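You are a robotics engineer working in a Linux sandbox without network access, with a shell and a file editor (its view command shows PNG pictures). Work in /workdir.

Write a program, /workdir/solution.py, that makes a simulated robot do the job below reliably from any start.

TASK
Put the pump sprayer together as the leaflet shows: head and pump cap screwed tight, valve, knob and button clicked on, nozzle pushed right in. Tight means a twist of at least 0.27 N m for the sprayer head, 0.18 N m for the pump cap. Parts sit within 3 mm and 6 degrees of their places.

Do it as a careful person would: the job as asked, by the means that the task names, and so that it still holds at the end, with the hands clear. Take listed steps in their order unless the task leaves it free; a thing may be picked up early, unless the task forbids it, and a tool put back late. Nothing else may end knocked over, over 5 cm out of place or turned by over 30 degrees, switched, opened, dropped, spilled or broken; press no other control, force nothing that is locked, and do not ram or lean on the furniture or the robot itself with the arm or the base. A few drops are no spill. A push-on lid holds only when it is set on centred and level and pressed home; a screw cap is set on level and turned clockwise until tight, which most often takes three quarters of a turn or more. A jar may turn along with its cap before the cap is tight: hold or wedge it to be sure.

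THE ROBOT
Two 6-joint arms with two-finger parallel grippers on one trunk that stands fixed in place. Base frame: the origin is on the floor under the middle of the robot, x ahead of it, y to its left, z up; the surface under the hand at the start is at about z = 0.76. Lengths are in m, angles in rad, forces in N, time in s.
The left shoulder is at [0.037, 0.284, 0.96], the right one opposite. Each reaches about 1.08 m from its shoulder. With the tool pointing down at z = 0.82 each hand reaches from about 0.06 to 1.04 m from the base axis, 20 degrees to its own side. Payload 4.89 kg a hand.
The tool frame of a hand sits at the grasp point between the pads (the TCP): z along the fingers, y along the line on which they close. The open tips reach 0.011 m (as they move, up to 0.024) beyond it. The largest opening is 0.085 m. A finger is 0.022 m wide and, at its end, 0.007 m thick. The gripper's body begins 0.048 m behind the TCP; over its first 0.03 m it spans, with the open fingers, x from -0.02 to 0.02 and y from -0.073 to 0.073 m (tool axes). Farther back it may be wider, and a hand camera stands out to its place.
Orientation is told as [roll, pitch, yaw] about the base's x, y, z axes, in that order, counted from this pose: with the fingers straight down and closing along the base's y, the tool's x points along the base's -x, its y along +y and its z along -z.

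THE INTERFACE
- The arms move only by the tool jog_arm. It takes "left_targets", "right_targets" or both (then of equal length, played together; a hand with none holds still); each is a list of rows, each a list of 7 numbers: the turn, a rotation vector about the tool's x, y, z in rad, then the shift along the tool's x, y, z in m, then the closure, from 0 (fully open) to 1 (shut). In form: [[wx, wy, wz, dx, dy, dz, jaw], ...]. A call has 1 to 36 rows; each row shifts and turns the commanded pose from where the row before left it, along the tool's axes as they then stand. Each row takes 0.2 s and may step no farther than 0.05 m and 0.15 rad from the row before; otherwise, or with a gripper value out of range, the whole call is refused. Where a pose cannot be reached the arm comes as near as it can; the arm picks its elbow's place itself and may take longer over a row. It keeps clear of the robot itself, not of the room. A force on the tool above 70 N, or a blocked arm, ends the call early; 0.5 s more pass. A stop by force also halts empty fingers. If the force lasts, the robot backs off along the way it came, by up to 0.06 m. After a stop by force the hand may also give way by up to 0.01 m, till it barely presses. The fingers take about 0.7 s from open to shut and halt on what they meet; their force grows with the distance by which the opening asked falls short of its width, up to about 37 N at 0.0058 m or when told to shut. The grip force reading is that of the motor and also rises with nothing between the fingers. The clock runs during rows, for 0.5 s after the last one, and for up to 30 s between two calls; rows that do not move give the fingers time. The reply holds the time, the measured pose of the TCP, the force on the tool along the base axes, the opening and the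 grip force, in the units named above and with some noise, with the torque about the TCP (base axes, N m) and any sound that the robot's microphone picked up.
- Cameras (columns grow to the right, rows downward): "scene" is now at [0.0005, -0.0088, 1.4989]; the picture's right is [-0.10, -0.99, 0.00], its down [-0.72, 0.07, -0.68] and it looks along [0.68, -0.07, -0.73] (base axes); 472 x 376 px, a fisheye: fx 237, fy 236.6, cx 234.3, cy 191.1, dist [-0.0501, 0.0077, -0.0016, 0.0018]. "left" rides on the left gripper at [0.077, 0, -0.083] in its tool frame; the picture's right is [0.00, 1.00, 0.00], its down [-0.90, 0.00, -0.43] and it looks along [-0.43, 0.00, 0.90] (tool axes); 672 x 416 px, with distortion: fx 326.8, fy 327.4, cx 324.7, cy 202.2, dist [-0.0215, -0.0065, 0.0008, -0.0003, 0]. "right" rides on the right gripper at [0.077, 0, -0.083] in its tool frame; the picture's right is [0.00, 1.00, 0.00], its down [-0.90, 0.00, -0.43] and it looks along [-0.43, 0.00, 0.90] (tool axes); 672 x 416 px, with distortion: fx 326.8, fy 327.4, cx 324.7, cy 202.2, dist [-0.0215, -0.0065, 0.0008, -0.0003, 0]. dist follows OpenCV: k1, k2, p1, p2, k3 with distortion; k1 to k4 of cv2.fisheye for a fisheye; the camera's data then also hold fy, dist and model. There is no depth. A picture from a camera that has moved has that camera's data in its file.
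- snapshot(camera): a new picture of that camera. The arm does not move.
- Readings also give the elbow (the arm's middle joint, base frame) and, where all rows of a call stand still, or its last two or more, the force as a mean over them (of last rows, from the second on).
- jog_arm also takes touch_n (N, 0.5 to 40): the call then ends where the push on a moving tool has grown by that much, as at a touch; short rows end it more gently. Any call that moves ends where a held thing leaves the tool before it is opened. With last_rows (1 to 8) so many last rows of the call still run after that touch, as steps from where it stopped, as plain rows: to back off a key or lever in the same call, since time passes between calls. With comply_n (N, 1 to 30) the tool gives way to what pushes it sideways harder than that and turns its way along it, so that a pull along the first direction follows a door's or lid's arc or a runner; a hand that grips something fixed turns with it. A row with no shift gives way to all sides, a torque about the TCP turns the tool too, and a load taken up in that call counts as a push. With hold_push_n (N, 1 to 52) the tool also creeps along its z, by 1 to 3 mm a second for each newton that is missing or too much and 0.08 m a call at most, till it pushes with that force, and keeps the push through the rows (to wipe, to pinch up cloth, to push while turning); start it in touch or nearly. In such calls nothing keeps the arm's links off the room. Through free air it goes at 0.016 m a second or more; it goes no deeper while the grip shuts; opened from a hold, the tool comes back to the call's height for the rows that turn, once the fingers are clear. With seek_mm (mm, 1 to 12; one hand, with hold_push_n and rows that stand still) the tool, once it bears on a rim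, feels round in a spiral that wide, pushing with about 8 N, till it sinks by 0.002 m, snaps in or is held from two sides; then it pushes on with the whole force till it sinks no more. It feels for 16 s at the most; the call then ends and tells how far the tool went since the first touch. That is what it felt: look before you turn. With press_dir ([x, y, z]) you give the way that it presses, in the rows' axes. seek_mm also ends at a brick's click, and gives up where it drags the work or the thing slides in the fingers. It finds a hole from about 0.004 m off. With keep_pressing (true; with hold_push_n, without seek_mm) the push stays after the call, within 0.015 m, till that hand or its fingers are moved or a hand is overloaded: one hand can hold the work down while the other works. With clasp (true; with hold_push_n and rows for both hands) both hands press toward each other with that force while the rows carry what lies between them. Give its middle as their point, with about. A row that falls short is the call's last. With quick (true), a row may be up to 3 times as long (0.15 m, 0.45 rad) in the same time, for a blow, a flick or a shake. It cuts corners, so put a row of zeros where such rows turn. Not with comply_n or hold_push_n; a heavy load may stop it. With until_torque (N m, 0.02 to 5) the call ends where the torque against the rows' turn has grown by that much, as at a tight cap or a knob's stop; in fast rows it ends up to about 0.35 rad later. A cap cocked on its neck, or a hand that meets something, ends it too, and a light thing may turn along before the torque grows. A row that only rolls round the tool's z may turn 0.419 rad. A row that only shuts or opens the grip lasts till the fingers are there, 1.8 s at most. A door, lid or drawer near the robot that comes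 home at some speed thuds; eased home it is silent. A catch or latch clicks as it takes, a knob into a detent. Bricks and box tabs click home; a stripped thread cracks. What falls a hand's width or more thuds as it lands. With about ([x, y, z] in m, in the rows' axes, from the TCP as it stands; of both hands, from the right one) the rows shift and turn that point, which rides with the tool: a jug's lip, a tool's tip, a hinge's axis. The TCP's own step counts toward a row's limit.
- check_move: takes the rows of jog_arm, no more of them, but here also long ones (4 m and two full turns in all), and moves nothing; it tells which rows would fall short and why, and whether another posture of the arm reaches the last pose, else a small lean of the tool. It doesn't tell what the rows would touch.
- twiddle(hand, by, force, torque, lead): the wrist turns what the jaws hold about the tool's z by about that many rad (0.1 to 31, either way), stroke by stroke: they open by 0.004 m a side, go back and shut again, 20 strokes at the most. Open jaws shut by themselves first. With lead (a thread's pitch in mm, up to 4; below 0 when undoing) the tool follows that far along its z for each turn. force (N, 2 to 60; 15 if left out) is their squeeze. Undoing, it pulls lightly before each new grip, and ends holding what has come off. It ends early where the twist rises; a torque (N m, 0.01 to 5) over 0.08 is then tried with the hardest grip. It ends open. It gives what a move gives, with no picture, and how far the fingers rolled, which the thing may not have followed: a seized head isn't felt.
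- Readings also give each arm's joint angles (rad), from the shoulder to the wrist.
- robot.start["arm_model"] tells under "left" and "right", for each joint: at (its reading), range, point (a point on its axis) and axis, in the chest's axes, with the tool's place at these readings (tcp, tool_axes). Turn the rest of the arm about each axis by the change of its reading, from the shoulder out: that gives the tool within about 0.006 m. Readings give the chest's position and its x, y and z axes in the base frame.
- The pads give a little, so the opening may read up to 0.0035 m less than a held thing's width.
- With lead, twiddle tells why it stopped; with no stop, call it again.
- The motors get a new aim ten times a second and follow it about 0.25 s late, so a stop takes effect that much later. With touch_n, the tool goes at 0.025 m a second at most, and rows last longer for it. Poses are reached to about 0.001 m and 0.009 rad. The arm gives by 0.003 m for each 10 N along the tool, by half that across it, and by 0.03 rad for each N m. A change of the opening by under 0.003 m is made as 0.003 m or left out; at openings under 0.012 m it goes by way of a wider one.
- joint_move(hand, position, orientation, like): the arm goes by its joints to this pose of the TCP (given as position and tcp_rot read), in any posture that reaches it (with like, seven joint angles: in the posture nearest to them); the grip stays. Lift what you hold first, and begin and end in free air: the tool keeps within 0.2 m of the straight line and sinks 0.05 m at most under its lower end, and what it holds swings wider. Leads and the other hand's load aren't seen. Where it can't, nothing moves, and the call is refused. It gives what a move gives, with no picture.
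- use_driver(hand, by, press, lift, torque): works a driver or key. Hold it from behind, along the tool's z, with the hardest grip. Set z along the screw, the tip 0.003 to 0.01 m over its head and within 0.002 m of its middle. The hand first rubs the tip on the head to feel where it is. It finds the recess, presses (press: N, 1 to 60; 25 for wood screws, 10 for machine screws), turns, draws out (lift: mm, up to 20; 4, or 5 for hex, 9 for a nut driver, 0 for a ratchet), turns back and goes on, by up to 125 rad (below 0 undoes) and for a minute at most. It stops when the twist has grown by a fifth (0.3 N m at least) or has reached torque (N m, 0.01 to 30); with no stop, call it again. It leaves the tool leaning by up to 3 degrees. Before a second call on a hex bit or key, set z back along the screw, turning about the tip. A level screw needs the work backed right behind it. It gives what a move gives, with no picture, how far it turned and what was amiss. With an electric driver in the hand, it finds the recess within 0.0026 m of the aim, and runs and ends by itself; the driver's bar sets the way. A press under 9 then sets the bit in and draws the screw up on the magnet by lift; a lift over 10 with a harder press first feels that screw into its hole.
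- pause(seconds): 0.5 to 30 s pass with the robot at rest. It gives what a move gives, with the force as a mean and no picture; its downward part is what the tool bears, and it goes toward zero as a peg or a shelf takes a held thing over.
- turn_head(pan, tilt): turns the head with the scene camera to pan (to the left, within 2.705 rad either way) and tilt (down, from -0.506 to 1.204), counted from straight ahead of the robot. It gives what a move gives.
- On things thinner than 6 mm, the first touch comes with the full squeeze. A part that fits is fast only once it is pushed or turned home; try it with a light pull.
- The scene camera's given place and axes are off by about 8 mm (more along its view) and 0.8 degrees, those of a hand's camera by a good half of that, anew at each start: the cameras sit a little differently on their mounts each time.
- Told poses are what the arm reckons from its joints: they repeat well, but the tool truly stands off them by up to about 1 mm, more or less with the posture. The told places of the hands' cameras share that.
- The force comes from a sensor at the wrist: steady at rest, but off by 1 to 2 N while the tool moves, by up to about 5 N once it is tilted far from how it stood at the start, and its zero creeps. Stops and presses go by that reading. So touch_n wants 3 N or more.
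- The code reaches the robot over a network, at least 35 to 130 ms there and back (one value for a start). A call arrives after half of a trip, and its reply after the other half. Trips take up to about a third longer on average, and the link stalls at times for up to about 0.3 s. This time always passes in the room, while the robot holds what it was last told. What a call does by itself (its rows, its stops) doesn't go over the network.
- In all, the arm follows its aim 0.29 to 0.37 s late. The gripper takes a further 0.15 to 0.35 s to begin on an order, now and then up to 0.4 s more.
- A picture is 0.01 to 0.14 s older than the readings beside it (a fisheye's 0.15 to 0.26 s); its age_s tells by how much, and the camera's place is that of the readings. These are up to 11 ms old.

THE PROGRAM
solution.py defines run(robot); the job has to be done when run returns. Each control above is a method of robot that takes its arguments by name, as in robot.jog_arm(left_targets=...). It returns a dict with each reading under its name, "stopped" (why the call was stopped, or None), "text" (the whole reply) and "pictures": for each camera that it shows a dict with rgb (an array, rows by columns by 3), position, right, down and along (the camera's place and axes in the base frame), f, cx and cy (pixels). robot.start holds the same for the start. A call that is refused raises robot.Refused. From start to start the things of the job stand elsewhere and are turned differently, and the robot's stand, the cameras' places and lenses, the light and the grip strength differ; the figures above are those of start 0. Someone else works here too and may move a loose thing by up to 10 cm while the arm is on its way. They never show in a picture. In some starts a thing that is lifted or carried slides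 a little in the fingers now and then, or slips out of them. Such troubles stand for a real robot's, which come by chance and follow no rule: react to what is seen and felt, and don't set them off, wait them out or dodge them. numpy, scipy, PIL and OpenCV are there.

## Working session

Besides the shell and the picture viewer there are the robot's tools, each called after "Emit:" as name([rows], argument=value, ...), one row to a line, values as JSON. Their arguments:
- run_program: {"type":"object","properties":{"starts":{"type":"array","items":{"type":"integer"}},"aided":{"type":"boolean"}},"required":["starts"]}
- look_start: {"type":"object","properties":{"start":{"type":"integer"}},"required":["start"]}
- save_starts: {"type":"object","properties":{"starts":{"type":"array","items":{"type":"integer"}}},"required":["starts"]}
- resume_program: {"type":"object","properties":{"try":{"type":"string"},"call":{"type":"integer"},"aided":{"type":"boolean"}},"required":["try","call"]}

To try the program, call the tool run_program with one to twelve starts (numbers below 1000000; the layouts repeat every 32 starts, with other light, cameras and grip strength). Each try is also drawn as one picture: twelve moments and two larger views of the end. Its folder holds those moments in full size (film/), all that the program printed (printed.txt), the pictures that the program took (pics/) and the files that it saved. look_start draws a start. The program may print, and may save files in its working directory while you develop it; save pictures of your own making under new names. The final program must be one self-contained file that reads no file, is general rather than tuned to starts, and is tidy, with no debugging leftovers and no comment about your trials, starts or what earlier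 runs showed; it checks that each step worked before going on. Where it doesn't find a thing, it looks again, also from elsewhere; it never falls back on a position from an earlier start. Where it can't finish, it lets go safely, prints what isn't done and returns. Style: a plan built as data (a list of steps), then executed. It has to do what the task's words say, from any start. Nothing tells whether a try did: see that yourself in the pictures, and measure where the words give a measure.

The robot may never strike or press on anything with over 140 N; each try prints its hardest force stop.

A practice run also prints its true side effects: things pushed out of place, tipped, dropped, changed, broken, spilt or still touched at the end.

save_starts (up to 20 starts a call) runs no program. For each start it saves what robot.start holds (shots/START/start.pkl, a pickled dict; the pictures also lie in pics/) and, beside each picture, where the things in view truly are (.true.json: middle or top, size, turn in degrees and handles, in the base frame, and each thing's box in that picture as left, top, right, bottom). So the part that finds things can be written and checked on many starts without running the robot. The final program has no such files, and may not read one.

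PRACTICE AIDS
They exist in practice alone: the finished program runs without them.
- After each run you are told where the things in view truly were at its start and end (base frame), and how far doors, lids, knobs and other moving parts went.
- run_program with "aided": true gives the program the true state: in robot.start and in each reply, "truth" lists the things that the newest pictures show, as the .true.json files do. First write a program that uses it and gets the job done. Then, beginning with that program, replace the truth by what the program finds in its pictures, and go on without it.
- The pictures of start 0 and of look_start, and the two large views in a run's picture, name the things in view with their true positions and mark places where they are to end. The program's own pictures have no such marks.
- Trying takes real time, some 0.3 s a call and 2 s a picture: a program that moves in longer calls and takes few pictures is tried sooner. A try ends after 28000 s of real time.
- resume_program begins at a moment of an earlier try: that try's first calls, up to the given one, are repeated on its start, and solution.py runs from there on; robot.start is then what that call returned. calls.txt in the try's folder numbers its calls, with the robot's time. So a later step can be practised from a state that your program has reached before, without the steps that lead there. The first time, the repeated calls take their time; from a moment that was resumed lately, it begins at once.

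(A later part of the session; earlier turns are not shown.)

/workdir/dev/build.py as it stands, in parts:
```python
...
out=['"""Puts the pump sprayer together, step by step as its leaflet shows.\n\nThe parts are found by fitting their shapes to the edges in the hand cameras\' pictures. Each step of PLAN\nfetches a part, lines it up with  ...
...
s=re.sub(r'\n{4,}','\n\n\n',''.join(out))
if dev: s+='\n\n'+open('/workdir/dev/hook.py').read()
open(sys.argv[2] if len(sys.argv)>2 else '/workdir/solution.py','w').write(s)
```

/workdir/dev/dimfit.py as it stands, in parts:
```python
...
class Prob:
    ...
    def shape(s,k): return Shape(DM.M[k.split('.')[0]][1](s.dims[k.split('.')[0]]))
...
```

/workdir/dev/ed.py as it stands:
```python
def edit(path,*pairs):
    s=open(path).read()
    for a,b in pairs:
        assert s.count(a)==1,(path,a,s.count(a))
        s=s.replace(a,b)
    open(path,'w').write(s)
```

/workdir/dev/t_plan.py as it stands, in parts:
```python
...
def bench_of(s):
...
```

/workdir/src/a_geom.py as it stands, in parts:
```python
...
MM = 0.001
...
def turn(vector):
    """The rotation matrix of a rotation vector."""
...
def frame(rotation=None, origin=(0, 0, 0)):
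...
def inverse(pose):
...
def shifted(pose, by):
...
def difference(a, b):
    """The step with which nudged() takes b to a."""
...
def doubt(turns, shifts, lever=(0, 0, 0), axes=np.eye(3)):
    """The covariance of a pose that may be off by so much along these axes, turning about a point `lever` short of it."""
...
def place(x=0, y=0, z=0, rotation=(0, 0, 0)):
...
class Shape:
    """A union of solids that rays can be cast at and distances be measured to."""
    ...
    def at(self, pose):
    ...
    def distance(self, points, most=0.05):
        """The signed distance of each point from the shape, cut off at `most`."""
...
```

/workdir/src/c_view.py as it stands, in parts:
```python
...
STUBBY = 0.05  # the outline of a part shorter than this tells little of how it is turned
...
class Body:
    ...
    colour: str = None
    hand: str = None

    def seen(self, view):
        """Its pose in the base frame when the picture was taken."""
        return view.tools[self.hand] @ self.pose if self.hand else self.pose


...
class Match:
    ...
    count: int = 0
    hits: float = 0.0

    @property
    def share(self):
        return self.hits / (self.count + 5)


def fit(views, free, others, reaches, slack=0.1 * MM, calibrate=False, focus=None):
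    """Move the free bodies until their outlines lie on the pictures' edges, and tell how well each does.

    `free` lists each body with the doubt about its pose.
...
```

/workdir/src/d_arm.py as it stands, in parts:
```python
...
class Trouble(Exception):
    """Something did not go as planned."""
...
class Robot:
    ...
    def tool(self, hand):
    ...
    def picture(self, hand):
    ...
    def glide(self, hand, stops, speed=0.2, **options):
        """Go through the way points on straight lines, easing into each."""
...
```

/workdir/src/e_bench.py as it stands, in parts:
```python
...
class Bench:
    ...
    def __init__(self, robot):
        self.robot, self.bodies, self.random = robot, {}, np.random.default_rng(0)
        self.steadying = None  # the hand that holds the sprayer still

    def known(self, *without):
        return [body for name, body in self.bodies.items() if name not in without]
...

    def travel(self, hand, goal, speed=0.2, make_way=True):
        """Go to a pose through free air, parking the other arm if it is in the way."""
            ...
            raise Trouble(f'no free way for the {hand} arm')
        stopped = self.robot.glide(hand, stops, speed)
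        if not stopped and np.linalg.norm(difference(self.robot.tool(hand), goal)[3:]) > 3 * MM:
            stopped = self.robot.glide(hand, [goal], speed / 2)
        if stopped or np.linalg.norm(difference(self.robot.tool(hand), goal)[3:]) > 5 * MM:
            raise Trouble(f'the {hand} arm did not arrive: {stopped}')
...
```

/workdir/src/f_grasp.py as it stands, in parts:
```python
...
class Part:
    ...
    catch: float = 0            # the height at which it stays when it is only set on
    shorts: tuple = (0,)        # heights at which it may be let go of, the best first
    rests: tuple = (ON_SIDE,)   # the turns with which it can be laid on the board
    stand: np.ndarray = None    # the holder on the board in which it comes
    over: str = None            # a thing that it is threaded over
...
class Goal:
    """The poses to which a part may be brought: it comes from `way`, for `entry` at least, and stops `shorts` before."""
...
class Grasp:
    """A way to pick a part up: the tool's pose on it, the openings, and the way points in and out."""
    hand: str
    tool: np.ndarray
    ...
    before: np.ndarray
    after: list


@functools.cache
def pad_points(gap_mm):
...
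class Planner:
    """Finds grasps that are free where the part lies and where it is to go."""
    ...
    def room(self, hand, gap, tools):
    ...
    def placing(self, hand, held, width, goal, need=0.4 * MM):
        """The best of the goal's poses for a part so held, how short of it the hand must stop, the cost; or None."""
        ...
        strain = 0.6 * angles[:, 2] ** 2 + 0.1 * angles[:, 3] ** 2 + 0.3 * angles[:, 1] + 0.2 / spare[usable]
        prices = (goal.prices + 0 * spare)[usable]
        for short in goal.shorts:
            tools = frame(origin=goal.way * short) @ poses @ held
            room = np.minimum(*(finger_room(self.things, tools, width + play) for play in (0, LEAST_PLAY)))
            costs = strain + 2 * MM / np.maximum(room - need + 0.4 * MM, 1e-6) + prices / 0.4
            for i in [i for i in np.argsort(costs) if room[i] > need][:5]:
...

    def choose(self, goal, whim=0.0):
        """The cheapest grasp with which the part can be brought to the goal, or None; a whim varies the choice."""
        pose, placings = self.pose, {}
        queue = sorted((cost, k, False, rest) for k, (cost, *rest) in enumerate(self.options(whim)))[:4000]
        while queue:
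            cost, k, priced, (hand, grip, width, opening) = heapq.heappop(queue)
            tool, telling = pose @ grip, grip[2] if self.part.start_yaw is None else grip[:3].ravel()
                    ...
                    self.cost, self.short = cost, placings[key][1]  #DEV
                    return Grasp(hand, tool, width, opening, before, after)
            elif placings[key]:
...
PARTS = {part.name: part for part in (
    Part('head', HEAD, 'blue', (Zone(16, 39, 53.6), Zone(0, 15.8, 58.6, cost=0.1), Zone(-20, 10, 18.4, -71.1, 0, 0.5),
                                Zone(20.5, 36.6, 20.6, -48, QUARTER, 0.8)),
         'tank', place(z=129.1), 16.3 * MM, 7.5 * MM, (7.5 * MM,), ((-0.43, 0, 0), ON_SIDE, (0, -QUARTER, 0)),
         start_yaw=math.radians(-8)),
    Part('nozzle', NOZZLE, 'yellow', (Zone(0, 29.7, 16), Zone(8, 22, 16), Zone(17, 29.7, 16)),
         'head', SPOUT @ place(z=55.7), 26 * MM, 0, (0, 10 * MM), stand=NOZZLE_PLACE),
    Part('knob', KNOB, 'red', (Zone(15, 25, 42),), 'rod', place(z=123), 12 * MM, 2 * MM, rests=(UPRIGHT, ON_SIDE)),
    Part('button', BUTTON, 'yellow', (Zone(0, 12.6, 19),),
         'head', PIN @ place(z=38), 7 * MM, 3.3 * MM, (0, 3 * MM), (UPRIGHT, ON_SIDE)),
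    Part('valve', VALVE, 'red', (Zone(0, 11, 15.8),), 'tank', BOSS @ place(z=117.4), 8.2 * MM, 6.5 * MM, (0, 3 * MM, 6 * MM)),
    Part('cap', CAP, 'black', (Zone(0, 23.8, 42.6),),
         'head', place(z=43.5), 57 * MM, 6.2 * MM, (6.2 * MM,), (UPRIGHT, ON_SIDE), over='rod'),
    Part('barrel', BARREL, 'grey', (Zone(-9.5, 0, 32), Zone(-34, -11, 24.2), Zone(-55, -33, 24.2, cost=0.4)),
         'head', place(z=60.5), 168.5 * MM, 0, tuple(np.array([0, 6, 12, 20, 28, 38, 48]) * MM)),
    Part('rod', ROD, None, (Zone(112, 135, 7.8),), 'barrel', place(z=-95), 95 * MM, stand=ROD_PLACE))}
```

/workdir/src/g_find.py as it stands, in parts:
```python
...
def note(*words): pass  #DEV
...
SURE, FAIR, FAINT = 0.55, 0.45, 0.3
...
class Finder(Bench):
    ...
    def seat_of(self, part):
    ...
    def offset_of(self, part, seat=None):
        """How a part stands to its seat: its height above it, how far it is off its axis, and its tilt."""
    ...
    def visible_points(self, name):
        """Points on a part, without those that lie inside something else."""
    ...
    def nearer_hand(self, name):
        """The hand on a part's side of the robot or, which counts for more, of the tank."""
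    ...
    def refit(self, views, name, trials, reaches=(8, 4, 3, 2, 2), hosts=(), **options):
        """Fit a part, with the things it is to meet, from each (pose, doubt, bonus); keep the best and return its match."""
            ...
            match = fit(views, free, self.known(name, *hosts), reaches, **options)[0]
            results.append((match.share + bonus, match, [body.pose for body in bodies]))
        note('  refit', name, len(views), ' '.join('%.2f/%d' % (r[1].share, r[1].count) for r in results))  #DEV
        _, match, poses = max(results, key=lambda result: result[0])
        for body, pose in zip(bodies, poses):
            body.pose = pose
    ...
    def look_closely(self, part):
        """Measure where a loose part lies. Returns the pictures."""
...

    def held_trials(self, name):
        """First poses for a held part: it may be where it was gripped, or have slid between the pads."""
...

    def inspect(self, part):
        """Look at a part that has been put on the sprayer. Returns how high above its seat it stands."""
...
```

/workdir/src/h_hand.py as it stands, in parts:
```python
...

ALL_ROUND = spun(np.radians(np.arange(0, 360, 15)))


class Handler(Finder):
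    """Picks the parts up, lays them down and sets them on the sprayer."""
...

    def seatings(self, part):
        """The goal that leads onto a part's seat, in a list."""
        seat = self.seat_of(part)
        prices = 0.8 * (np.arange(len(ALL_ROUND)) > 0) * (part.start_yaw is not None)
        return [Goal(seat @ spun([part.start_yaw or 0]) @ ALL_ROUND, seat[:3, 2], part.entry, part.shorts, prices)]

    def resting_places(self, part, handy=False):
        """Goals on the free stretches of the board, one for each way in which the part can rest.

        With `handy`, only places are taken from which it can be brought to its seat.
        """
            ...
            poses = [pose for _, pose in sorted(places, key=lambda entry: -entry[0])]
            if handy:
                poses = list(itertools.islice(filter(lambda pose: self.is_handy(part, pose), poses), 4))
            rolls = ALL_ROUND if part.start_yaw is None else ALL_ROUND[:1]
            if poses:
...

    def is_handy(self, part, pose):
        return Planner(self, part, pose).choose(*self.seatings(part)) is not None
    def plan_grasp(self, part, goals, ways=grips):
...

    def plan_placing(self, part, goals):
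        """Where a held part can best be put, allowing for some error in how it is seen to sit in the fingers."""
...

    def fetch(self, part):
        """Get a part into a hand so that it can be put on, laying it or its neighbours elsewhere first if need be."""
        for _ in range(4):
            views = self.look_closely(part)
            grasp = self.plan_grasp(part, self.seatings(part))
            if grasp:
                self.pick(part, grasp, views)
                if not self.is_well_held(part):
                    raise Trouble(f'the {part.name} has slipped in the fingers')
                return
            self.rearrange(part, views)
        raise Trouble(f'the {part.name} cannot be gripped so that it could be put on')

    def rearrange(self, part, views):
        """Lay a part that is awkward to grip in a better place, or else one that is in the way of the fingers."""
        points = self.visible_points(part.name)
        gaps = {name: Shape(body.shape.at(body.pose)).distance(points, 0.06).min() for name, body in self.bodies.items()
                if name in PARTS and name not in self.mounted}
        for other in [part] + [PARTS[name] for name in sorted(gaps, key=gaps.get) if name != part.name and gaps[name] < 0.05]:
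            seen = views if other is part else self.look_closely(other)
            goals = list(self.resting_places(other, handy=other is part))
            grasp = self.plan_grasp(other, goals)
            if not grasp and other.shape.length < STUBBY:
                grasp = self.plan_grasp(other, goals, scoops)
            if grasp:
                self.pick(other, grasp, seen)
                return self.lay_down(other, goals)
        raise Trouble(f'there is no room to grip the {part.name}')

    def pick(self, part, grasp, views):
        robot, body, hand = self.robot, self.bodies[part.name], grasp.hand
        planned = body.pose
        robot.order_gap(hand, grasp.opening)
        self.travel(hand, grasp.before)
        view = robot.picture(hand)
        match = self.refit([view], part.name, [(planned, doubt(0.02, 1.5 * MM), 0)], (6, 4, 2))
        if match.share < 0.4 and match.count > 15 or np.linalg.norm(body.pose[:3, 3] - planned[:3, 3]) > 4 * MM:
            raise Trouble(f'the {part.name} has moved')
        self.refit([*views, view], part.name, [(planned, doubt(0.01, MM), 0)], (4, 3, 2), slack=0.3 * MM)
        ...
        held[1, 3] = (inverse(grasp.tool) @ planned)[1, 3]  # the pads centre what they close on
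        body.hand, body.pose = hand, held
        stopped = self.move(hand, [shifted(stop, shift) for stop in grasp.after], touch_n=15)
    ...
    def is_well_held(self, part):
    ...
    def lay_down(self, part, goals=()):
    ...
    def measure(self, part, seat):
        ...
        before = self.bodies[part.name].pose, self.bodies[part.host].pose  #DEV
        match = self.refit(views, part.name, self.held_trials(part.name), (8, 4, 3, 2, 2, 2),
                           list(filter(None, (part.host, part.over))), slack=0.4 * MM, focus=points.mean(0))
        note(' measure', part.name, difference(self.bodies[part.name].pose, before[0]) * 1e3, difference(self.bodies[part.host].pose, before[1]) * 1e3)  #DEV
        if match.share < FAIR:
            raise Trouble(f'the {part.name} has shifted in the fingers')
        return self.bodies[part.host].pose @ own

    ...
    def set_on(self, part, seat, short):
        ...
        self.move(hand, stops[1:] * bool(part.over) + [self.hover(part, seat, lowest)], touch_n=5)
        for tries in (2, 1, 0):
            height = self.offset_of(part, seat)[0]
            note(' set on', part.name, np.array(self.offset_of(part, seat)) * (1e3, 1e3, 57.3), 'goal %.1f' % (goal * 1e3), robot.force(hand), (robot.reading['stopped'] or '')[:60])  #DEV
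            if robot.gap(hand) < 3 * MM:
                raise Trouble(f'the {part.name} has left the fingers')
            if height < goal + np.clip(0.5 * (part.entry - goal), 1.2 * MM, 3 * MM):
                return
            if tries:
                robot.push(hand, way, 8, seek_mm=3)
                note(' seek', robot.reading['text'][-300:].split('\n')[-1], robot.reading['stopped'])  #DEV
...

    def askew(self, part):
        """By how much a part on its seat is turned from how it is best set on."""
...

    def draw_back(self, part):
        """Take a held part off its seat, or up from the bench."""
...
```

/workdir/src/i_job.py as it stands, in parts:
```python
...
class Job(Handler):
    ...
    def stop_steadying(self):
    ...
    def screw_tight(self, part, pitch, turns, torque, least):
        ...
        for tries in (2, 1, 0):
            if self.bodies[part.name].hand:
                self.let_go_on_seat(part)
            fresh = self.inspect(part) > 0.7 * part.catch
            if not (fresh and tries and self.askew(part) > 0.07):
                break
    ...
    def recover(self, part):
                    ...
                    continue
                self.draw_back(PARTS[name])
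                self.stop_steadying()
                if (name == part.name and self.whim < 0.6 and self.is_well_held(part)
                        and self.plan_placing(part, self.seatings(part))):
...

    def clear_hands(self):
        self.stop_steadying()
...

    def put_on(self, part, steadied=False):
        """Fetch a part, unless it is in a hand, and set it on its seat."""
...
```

```bash
cd /workdir; cat > /tmp/e2.py <<'E'
import sys, re; sys.path.insert(0,'/workdir/dev')
from ed import edit
def between(path, a, b, new):
    s = open(path).read(); i = s.index(a); j = s.index(b, i); open(path, 'w').write(s[:i] + new + s[j:])
edit('src/c_view.py',
('''    hand: str = None

    def seen''','''    hand: str = None
    gripped: np.ndarray = None  # its pose in the hand when the fingers closed

    def seen'''),
('''    hits: float = 0.0
''','''    hits: float = 0.0
    bonus: float = 0.0  # for how likely its pose is
'''),
('''        return self.hits / (self.count + 5)
''','''        return self.hits / (self.count + 5)

    @property
    def score(self):
        return self.share + self.bonus
'''))
edit('src/g_find.py',
('''            results.append((match.share + bonus, match, [body.pose for body in bodies]))
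''','''            moved = difference(bodies[0].pose, pose)
            match.bonus = bonus - 0.01 * np.clip(moved @ np.linalg.solve(spread, moved) - 12, 0, 15)
            results.append((match, [body.pose for body in bodies]))
'''),
("'%.2f/%d' % (r[1].share, r[1].count)","'%.2f%+.2f/%d' % (r[0].share, r[0].bonus, r[0].count)"),
('''        _, match, poses = max(results, key=lambda result: result[0])
''','''        match, poses = max(results, key=lambda result: result[0].score)
'''))
between('src/g_find.py','    def held_trials(','    def inspect(','''    def held_trials(self, name, slides=(0,), pitches=(0,)):
        """First poses for a held part: where it was last seen or gripped, or where it may have slid between the pads."""
        body, pads = self.bodies[name], 0.012 * Z
        down = -self.robot.tool(body.hand)[2, :3] * (1, 0, 1)
        slid = [shifted(frame(turn(Y * pitch), pads) @ shifted(body.gripped, -pads), down * slide * MM)
                for pitch in pitches for slide in slides]
        return ([(pose, doubt((0.015, 0.03, 0.015), (MM, 0.5 * MM, MM), pose[:3, 3] - pads), 0.04)
                 for pose in (body.pose, body.gripped)]
                + [(pose, doubt((0.03, 0.3, 0.03), (6 * MM, 0.6 * MM, 6 * MM), pose[:3, 3] - pads), 0) for pose in slid])

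    def see_in_hand(self, name):
        """Look at a held part with that hand's camera, ever more widely, and tell whether it is there."""
        body, results = self.bodies[name], []
        views = [self.robot.picture(body.hand)]
        for trials, reaches, bonus in (([(body.pose, doubt(0.01, 0.4 * MM), 0)], (3, 2, 2), 0.15),
                                       (self.held_trials(name), (8, 4, 3, 2, 2), 0.07),
                                       (self.held_trials(name, (0, 5, 10, 16), (0, -0.3, 0.3))[2:], (14, 8, 4, 3, 2), 0)):
            match = self.refit(views, name, trials, reaches)
            results.append((match.score + bonus, match, body.pose))
            if match.share > SURE + 0.15:
                break
        _, match, body.pose = max(results, key=lambda result: result[0])
        note(' in hand', name, difference(body.pose, body.gripped) * 1e3, '%.2f' % match.share)  #DEV
        return match.share > FAINT or match.count < 15

''')
edit('src/f_grasp.py',
('''    shorts: tuple
    prices: np.ndarray = 0  # what each pose adds to a grasp's cost
''','''    shorts: tuple
'''),
('''    """A way to pick a part up: the tool's pose on it, the openings, and the way points in and out."""
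''','''    """A way to pick a part up: the tool's pose on it, the openings, the way points in and out, and what for."""
'''),
('''    after: list
''','''    after: list
    goal: Goal
    cost: float
'''),
('''        prices = (goal.prices + 0 * spare)[usable]
''',''),
(' + prices / 0.4',''),
('''    def choose(self, goal, whim=0.0):
        """The cheapest grasp with which the part can be brought to the goal, or None; a whim varies the choice."""''',
'''    def choose(self, goal, whim=0.0, limit=math.inf):
        """The cheapest grasp with which the part can be brought to the goal, or None; a whim varies the choice."""'''),
('''        while queue:
''','''        while queue and queue[0][0] < limit:
'''),
('return Grasp(hand, tool, width, opening, before, after)','return Grasp(hand, tool, width, opening, before, after, goal, cost)'),
("'tank', place(z=129.1), 16.3 * MM, 7.5 * MM, (7.5 * MM,)","'tank', place(z=129.6), 15.8 * MM, 7.5 * MM, (7.5 * MM,)"),
("BOSS @ place(z=117.4), 8.2 * MM, 6.5 * MM, (0, 3 * MM, 6 * MM))","BOSS @ place(z=118.2), 7.6 * MM, 5.6 * MM, (0, 3 * MM, 5 * MM))"),
("'head', place(z=60.5), 168.5 * MM","'head', place(z=61), 168 * MM"),
("'barrel', place(z=-95), 95 * MM","'barrel', place(z=-96), 96 * MM"),
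("'rod', place(z=123), 12 * MM, 2 * MM","'rod', place(z=124), 11 * MM, 1.5 * MM"),
("'head', place(z=43.5), 57 * MM","'head', place(z=43.2), 57 * MM"))
between('src/h_hand.py','    def seatings(','    def resting_places(','''    def seatings(self, part):
        """The goals that lead onto a part's seat, the best first."""
        seat = self.seat_of(part)
        turns = [ALL_ROUND] if part.start_yaw is None else [spun([part.start_yaw]), ALL_ROUND]
        return [Goal(seat @ some, seat[:3, 2], part.entry, part.shorts) for some in turns]

''')
between('src/h_hand.py','    def is_handy(','    def plan_placing(','''    def plan_grasp(self, part, goals, ways=grips, limit=math.inf):
        """The best grasp for the first of the goals that has one, or None."""
        planner = Planner(self, part, self.bodies[part.name].pose, ways)
        grasp = next(filter(None, (planner.choose(goal, self.whim, limit) for goal in goals)), None)
        if grasp: note(' grasp', part.name, grasp.hand, 'w %.0f+%.0f slant %.0f lean %.0f cost %.2f short %.0f' % (grasp.width * 1e3, (grasp.opening - grasp.width) * 1e3, math.degrees(math.acos(np.clip(-grasp.tool[:3, 2] @ self.bodies[part.name].pose[:3, 2], -1, 1))), math.degrees(math.acos(-grasp.tool[2, 2])), planner.cost, planner.short * 1e3), len(grasp.after))  #DEV
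        return grasp

    def plan_shift(self, part, goal=None, limit=math.inf):
        """A grasp for laying a part where it is easily brought to the goal from; without a goal, where there is room."""
        places, again = itertools.tee(self.resting_places(part, goal))
        grasp = self.plan_grasp(part, places, grips, limit)
        if not grasp and part.shape.length < STUBBY:
            grasp = self.plan_grasp(part, again, scoops, limit)
        return grasp

''')
between('src/h_hand.py','    def fetch(','    def pick(','''    def fetch(self, part):
        """Get a part into a hand so that it can be put on, laying it or its neighbours elsewhere first if need be."""
        for shifts in range(SHIFTS + 1):
            views, goals = self.look_closely(part), self.seatings(part)
            grasp, shift = self.plan_grasp(part, goals[:1]), None
            if not grasp and shifts < SHIFTS:
                shift = self.plan_shift(part, goals[0]) or self.plan_shift(part, next(self.resting_places(part, goals[0]), None))
                if not shift and self.make_room(part):
                    continue
            elif grasp and grasp.cost > AWKWARD and not shifts:
                shift = self.plan_shift(part, goals[0], grasp.cost - 0.3)
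            if shift:
                self.pick(part, shift, views)
                self.lay_down(part, [shift.goal])
                continue
            grasp = grasp or self.plan_grasp(part, goals[1:])
            if not grasp:
                break
            self.pick(part, grasp, views)
            if not self.is_well_held(part):
                raise Trouble(f'the {part.name} has slipped in the fingers')
            return
        raise Trouble(f'the {part.name} cannot be gripped so that it could be put on')

    def make_room(self, part):
        """Lay a part elsewhere that is in the way of the fingers, and tell whether there was one."""
        points = self.visible_points(part.name)
        gaps = {name: Shape(body.shape.at(body.pose)).distance(points, 0.06).min() for name, body in self.bodies.items()
                if name in PARTS and name not in self.mounted | {part.name} and PARTS[name].stand is None}
        for other in [PARTS[name] for name in sorted(gaps, key=gaps.get) if gaps[name] < 0.05]:
            views, shift = self.look_closely(other), self.plan_shift(other)
            if shift:
                self.pick(other, shift, views)
                self.lay_down(other, [shift.goal])
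                return True
        return False

''')
between('src/h_hand.py','    def askew(','    def draw_back(','')
edit('src/h_hand.py',
('''ALL_ROUND = spun(np.radians(np.arange(0, 360, 15)))
''','''ALL_ROUND = spun(np.radians(np.arange(0, 360, 15)))
AWKWARD = 3.1  # the cost of a grasp above which the part is rather laid in a better place first
SHIFTS = 4     # how often parts may be laid elsewhere for one fetch
'''),
('def resting_places(self, part, handy=False):','def resting_places(self, part, onward=None):'),
('With `handy`, only places are taken from which it can be brought to its seat.','With a goal `onward`, only places are taken from which the part is easily brought to that.'),
('''            if handy:
                poses = list(itertools.islice(filter(lambda pose: self.is_handy(part, pose), poses), 4))
''','''            if onward:
                handy = (pose for pose in poses if Planner(self, part, pose).choose(onward, 0, AWKWARD))
                poses = list(itertools.islice(handy, 4))
'''),
('body.hand, body.pose = hand, held','body.hand, body.pose, body.gripped = hand, held, held'),
('self.held_trials(part.name), (8, 4, 3, 2, 2, 2),','self.held_trials(part.name, (0, 7, 14, 22)), (8, 4, 3, 2, 2, 2),'),
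('''        if match.share < FAIR:
            raise Trouble(f'the {part.name} has shifted in the fingers')
        return self.bodies''','''        if match.share < FAIR - 0.07:
            raise Trouble(f'the {part.name} has shifted in the fingers')
        return self.bodies'''),
('np.clip(0.5 * (part.entry - goal), 1.2 * MM, 3 * MM)','np.clip(0.5 * (part.entry - goal), 2 * MM, 4 * MM)'))
edit('src/i_job.py',
('''        for tries in (2, 1, 0):
            if self.bodies[part.name].hand:
                self.let_go_on_seat(part)
            fresh = self.inspect(part) > 0.7 * part.catch
            if not (fresh and tries and self.askew(part) > 0.07):
                break
            self.put_on(part)
        robot, hand = self.robot, self.nearer_hand(part.host)
''','''        if self.bodies[part.name].hand:
            self.let_go_on_seat(part)
        robot, hand, fresh = self.robot, self.nearer_hand(part.host), self.inspect(part) > 0.7 * part.catch
'''),
('''                self.draw_back(PARTS[name])
                self.stop_steadying()
''','''                if name == part.name and self.see_in_hand(name) and self.has_caught(part):
                    return self.let_go_on_seat(part)
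                self.draw_back(PARTS[name])
                self.stop_steadying()
'''),
('''    def clear_hands(self):''','''    def has_caught(self, part):
        """Whether a held part is so far on its seat that pulling it would lift the sprayer."""
        height, aside, tilt = self.offset_of(part)
        return part.catch and -5 * MM < height < min(part.entry - MM, part.catch + 6 * MM) and aside < 4 * MM and tilt < 0.15

    def clear_hands(self):'''),
('def put_on(self, part, steadied=False):','def put_on(self, part, steadied):'))
edit('src/e_bench.py',
('''        self.steadying = None  # the hand that holds the sprayer still
''','''        self.steadying = None  # the hand that holds the sprayer still
        self.pace = 0.2        # the speed through free air in m/s; it falls once the arm has met something there
'''),
('def travel(self, hand, goal, speed=0.2, make_way=True):','def travel(self, hand, goal, make_way=True):'),
('''        stopped = self.robot.glide(hand, stops, speed)
''','''        stopped = self.robot.glide(hand, stops, self.pace)
'''),
('''[goal], speed / 2)
''','''[goal], self.pace / 2)
        if stopped and 'left the tool' not in stopped:
            self.pace = 0.04
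'''))
E
python /tmp/e2.py && python dev/build.py dev && cd dev && cat > t_fetch.py <<'E'
from t_plan import *
import h_hand
class Done(Exception): pass
def sim(s, names):
    b=bench_of(s); out=[f'{s}']; t0=time.time()
    h_hand.note=lambda *w: None
    def look(part): return []
    def pick(part,g,views):
        body=b.bodies[part.name]; own=inverse(body.pose)@g.tool
        out.append(f'{part.name[:3]} {g.hand[0]} w{g.width*1e3:.0f}+{(g.opening-g.width)*1e3:.0f} b{np.degrees(np.arccos(np.clip(-own[2,2],-1,1))):.0f} l{np.degrees(np.arccos(-g.tool[2,2])):.0f} c{g.cost:.1f}'); b.g=g
    def lay(part,goals):
        g=b.g; body=b.bodies[part.name]; body.pose=Planner(b,part,body.pose).placing(g.hand,inverse(body.pose)@g.tool,g.width,goals[0])[0]; out.append('>')
    b.look_closely=look; b.pick=pick; b.lay_down=lay; b.is_well_held=lambda p: True
    for st in PLAN:
        p=PARTS[st.part]
        if st.part in names:
            out.append('|')
            try:
                b.fetch(p)
                if p.start_yaw is not None and len(b.g.goal.poses)>1: out.append('ANYYAW')
            except Trouble as e: out.append('FAIL')
        b.bodies[p.name].pose=b.seat_of(p); b.mounted.add(p.name)
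    print(*out,'%.0fs'%(time.time()-t0),flush=True)
for s in sys.argv[2:]: sim(int(s), sys.argv[1].split(','))
E
S=$(ls /tmp/found*.pkl | sed 's/[^0-9]//g' | sort -n | tr '\n' ' '); A=$(echo $S | cut -d' ' -f1-13); B=$(echo $S | cut -d' ' -f14-); export OMP_NUM_THREADS=1 OPENBLAS_NUM_THREADS=1; (timeout 570 python t_fetch.py valve,head,barrel $A > /tmp/pa.txt 2>&1 &  timeout 570 python t_fetch.py valve,head,barrel $B > /tmp/pb.txt 2>&1; wait); cat /tmp/pa.txt /tmp/pb.txt | cut -c1-260
```

```text
32 | val r w16+18 b75 l12 c2.9 | hea r w18+18 b45 l51 c2.8 | bar l w32+18 b75 l13 c1.7 3s
33 | val l w16+18 b75 l13 c2.5 | hea r w18+18 b75 l20 c2.7 > hea r w54+18 b15 l10 c1.0 | bar l w32+12 b60 l28 c2.5 16s
34 | val r w16+7 b90 l1 c3.3 > val r w16+18 b90 l0 c2.9 | hea r w18+18 b45 l47 c3.4 > hea r w54+18 b15 l10 c0.9 | bar r w32+18 b75 l13 c1.9 24s
35 | bar l w24+18 b90 l15 c2.5 > val l w16+18 b135 l39 c4.2 > val l w16+18 b75 l15 c3.0 | hea r w18+18 b75 l20 c2.7 > hea r w54+18 b15 l10 c0.8 | bar l w32+18 b75 l15 c2.1 54s
36 | val l w16+18 b90 l1 c2.3 > val r w16+18 b75 l15 c3.0 | hea r w54+18 b0 l0 c0.8 | bar l w32+18 b75 l15 c2.1 27s
37 | val l w16+12 b105 l16 c2.8 > val r w16+18 b75 l15 c2.7 | hea r w59+18 b90 l1 c1.7 > hea r w18+18 b45 l45 c2.4 > hea r w54+18 b15 l10 c0.9 | bar l w24+18 b90 l15 c2.2 132s
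38 | val r w16+18 b90 l1 c2.3 > val r w16+18 b75 l15 c2.7 | hea r w18+18 b60 l33 c3.1 > hea r w54+18 b15 l10 c0.8 | bar l w24+18 b105 l11 c1.7 > bar r w32+18 b75 l15 c1.7 42s
39 | val r w16+18 b60 l27 c3.1 | hea r w18+12 b60 l33 c3.0 > hea r w54+18 b15 l10 c0.9 | bar l w32+18 b75 l13 c1.8 16s
40 | val r w16+18 b75 l14 c2.7 | hea r w54+18 b45 l47 c2.5 > hea r w54+18 b15 l10 c1.0 | bar l w32+18 b75 l13 c1.9 19s
41 | val l w16+18 b75 l15 c2.7 | hea r w59+18 b90 l1 c1.6 > hea r w18+18 b60 l30 c1.7 > hea r w54+18 b15 l10 c1.0 | bar l w24+18 b90 l2 c2.2 99s
42 | val r w16+18 b75 l15 c2.3 > val r w16+18 b75 l15 c2.9 | hea r w18+18 b75 l20 c2.8 > hea r w54+18 b15 l10 c0.8 | bar l w32+18 b75 l13 c1.9 23s
43 | val l w16+18 b75 l10 c2.4 | hea r w18+12 b60 l34 c2.9 > hea r w54+18 b15 l10 c0.9 | bar l w32+18 b75 l19 c1.8 16s
44 | val l w16+12 b75 l13 c2.9 | hea r w18+18 b60 l33 c2.5 > hea r w54+18 b15 l10 c0.8 | bar l w32+18 b75 l13 c1.9 17s
45 | val l w16+18 b75 l14 c2.7 | hea r w54+18 b0 l1 c0.9 | bar l w32+18 b90 l2 c1.9 4s
46 | val r w16+18 b75 l14 c2.8 | hea r w54+18 b15 l11 c1.0 | bar l w24+7 b75 l16 c3.9 > bar l w32+18 b75 l15 c1.9 26s
47 | val r w16+18 b75 l12 c2.7 | hea r w54+18 b15 l11 c0.9 | bar l w32+18 b75 l13 c1.8 6s
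48 | val l w16+18 b90 l15 c3.3 > val r w16+18 b75 l15 c3.0 | hea r w59+18 b45 l49 c2.8 | bar r w32+18 b75 l13 c1.9 14s
49 | bar l w24+18 b90 l2 c1.9 > bar l w24+18 b90 l0 c1.7 > FAIL | hea r w54+18 b30 l9 c1.1 | bar l w24+18 b75 l21 c2.2 60s
50 | val l w16+18 b105 l13 c2.5 > val r w16+18 b75 l15 c2.8 | hea r w54+18 b0 l1 c0.8 | bar l w32+18 b75 l16 c2.0 16s
52 | val l w16+18 b90 l15 c2.7 > val r w16+18 b75 l15 c2.9 | hea r w54+18 b0 l1 c0.8 | bar r w32+18 b75 l13 c1.9 15s
53 | val r w16+18 b90 l0 c2.8 | hea r w18+18 b45 l48 c2.4 > hea r w54+18 b15 l10 c0.9 | bar r w32+18 b75 l13 c1.9 18s
56 | val l w16+18 b75 l14 c2.6 | hea r w18+18 b60 l33 c2.8 > hea r w54+18 b15 l10 c0.8 | bar l w24+18 b90 l3 c2.0 14s
58 | val l w16+12 b90 l16 c3.1 > val r w16+18 b75 l15 c2.9 | hea r w59+18 b90 l7 c1.7 > hea r w18+18 b45 l45 c2.3 > hea r w54+18 b15 l10 c0.9 | bar l w32+18 b75 l13 c1.9 131s
59 | val l w16+7 b135 l43 c5.1 > val r w16+18 b75 l15 c2.7 | hea r w59+18 b90 l5 c1.7 > hea r w18+18 b60 l30 c2.2 > hea r w54+18 b15 l10 c0.9 | bar l w32+18 b75 l16 c1.9 127s
62 | val l w16+18 b75 l13 c2.5 | hea r w59+18 b90 l1 c2.0 > hea r w18+18 b30 l60 c2.7 | bar l w32+18 b75 l13 c1.7 64s
63 | val l w16+18 b90 l1 c2.0 > val r w16+18 b75 l15 c3.0 | hea r w18+18 b75 l20 c2.7 > hea r w54+18 b15 l10 c0.8 | bar r w32+18 b75 l18 c2.0 34s
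```

```bash
cd /workdir; cat > /tmp/e3.py <<'E'
import sys, re; sys.path.insert(0,'/workdir/dev')
from ed import edit
edit('src/h_hand.py',
('def resting_places(self, part, onward=None):','def resting_places(self, part, onward=None, limit=AWKWARD + 0.9):'),
('only places are taken from which the part is easily brought to that.','those are taken from which it is most easily brought to that, at a cost below the limit.'),
('''                handy = (pose for pose in poses if Planner(self, part, pose).choose(onward, 0, AWKWARD))
                poses = list(itertools.islice(handy, 4))
''','''                grasps = ((Planner(self, part, pose).choose(onward, 0, limit), pose) for pose in poses[:12])
                handy = list(itertools.islice(((grasp.cost, pose) for grasp, pose in grasps if grasp), 7))
                poses = [pose for cost, pose in handy if cost < min(least for least, _ in handy) + 0.4]
'''),
('''    def plan_shift(self, part, goal=None, limit=math.inf):
        """A grasp for laying a part where it is easily brought to the goal from; without a goal, where there is room."""
        places, again = itertools.tee(self.resting_places(part, goal))
''','''    def plan_shift(self, part, places, limit=math.inf):
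        """A grasp for laying a part at one of these places, or None."""
        places, again = itertools.tee(places)
'''),
('''                shift = self.plan_shift(part, goals[0]) or self.plan_shift(part, next(self.resting_places(part, goals[0]), None))
                if not shift and self.make_room(part):
                    continue
            elif grasp and grasp.cost > AWKWARD and not shifts:
                shift = self.plan_shift(part, goals[0], grasp.cost - 0.3)
''','''                places, again = itertools.tee(self.resting_places(part, goals[0]))
                shift = self.plan_shift(part, places) or self.plan_shift(part, self.resting_places(part, next(again, None)))
                if not shift and self.make_room(part):
                    continue
            elif grasp and grasp.cost > AWKWARD and not shifts:
                shift = self.plan_shift(part, self.resting_places(part, goals[0], grasp.cost - 0.8), grasp.cost - 0.3)
'''),
('self.plan_shift(other)','self.plan_shift(other, self.resting_places(other))'))
E
python /tmp/e3.py && python dev/build.py dev && cd dev; export OMP_NUM_THREADS=1 OPENBLAS_NUM_THREADS=1; (timeout 570 python t_fetch.py valve,head 49 34 42 37 > /tmp/pa.txt 2>&1 &  timeout 570 python t_fetch.py valve,head 35 48 63 59 > /tmp/pb.txt 2>&1; wait); cat /tmp/pa.txt /tmp/pb.txt | cut -c1-260
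```

```text
49 | val r w23+7 b64 l52 c5.0 > val r w16+18 b75 l15 c2.8 | hea r w54+18 b30 l9 c1.1 16s
34 | val r w16+7 b90 l1 c3.3 > val r w16+18 b90 l0 c2.9 | hea r w18+18 b45 l47 c3.0 > hea r w54+18 b15 l10 c0.9 30s
42 | val r w16+18 b60 l30 c3.2 | hea r w18+18 b75 l20 c2.8 > hea r w54+18 b15 l10 c0.8 28s
37 | val l w16+18 b90 l15 c3.3 | hea r w59+18 b90 l1 c1.7 > hea r w18+18 b45 l45 c2.1 > hea r w54+18 b15 l10 c1.1 139s
35 | bar l w24+18 b90 l15 c2.5 > val l w16+18 b135 l39 c4.2 > val l w16+18 b75 l15 c3.0 | hea r w18+18 b75 l20 c2.7 > hea r w54+18 b15 l10 c0.8 49s
48 | val l w16+18 b90 l15 c3.3 > val r w16+18 b75 l15 c3.0 | hea r w59+18 b45 l49 c2.8 15s
63 | val r w16+18 b75 l16 c3.1 | hea r w18+18 b60 l32 c2.6 > hea r w54+18 b15 l10 c0.9 29s
59 | val l w16+7 b135 l43 c5.1 > val r w16+18 b75 l15 c2.7 | hea r w59+18 b90 l5 c1.7 > hea r w18+18 b45 l45 c2.2 > hea r w54+18 b15 l10 c1.0 150s
```

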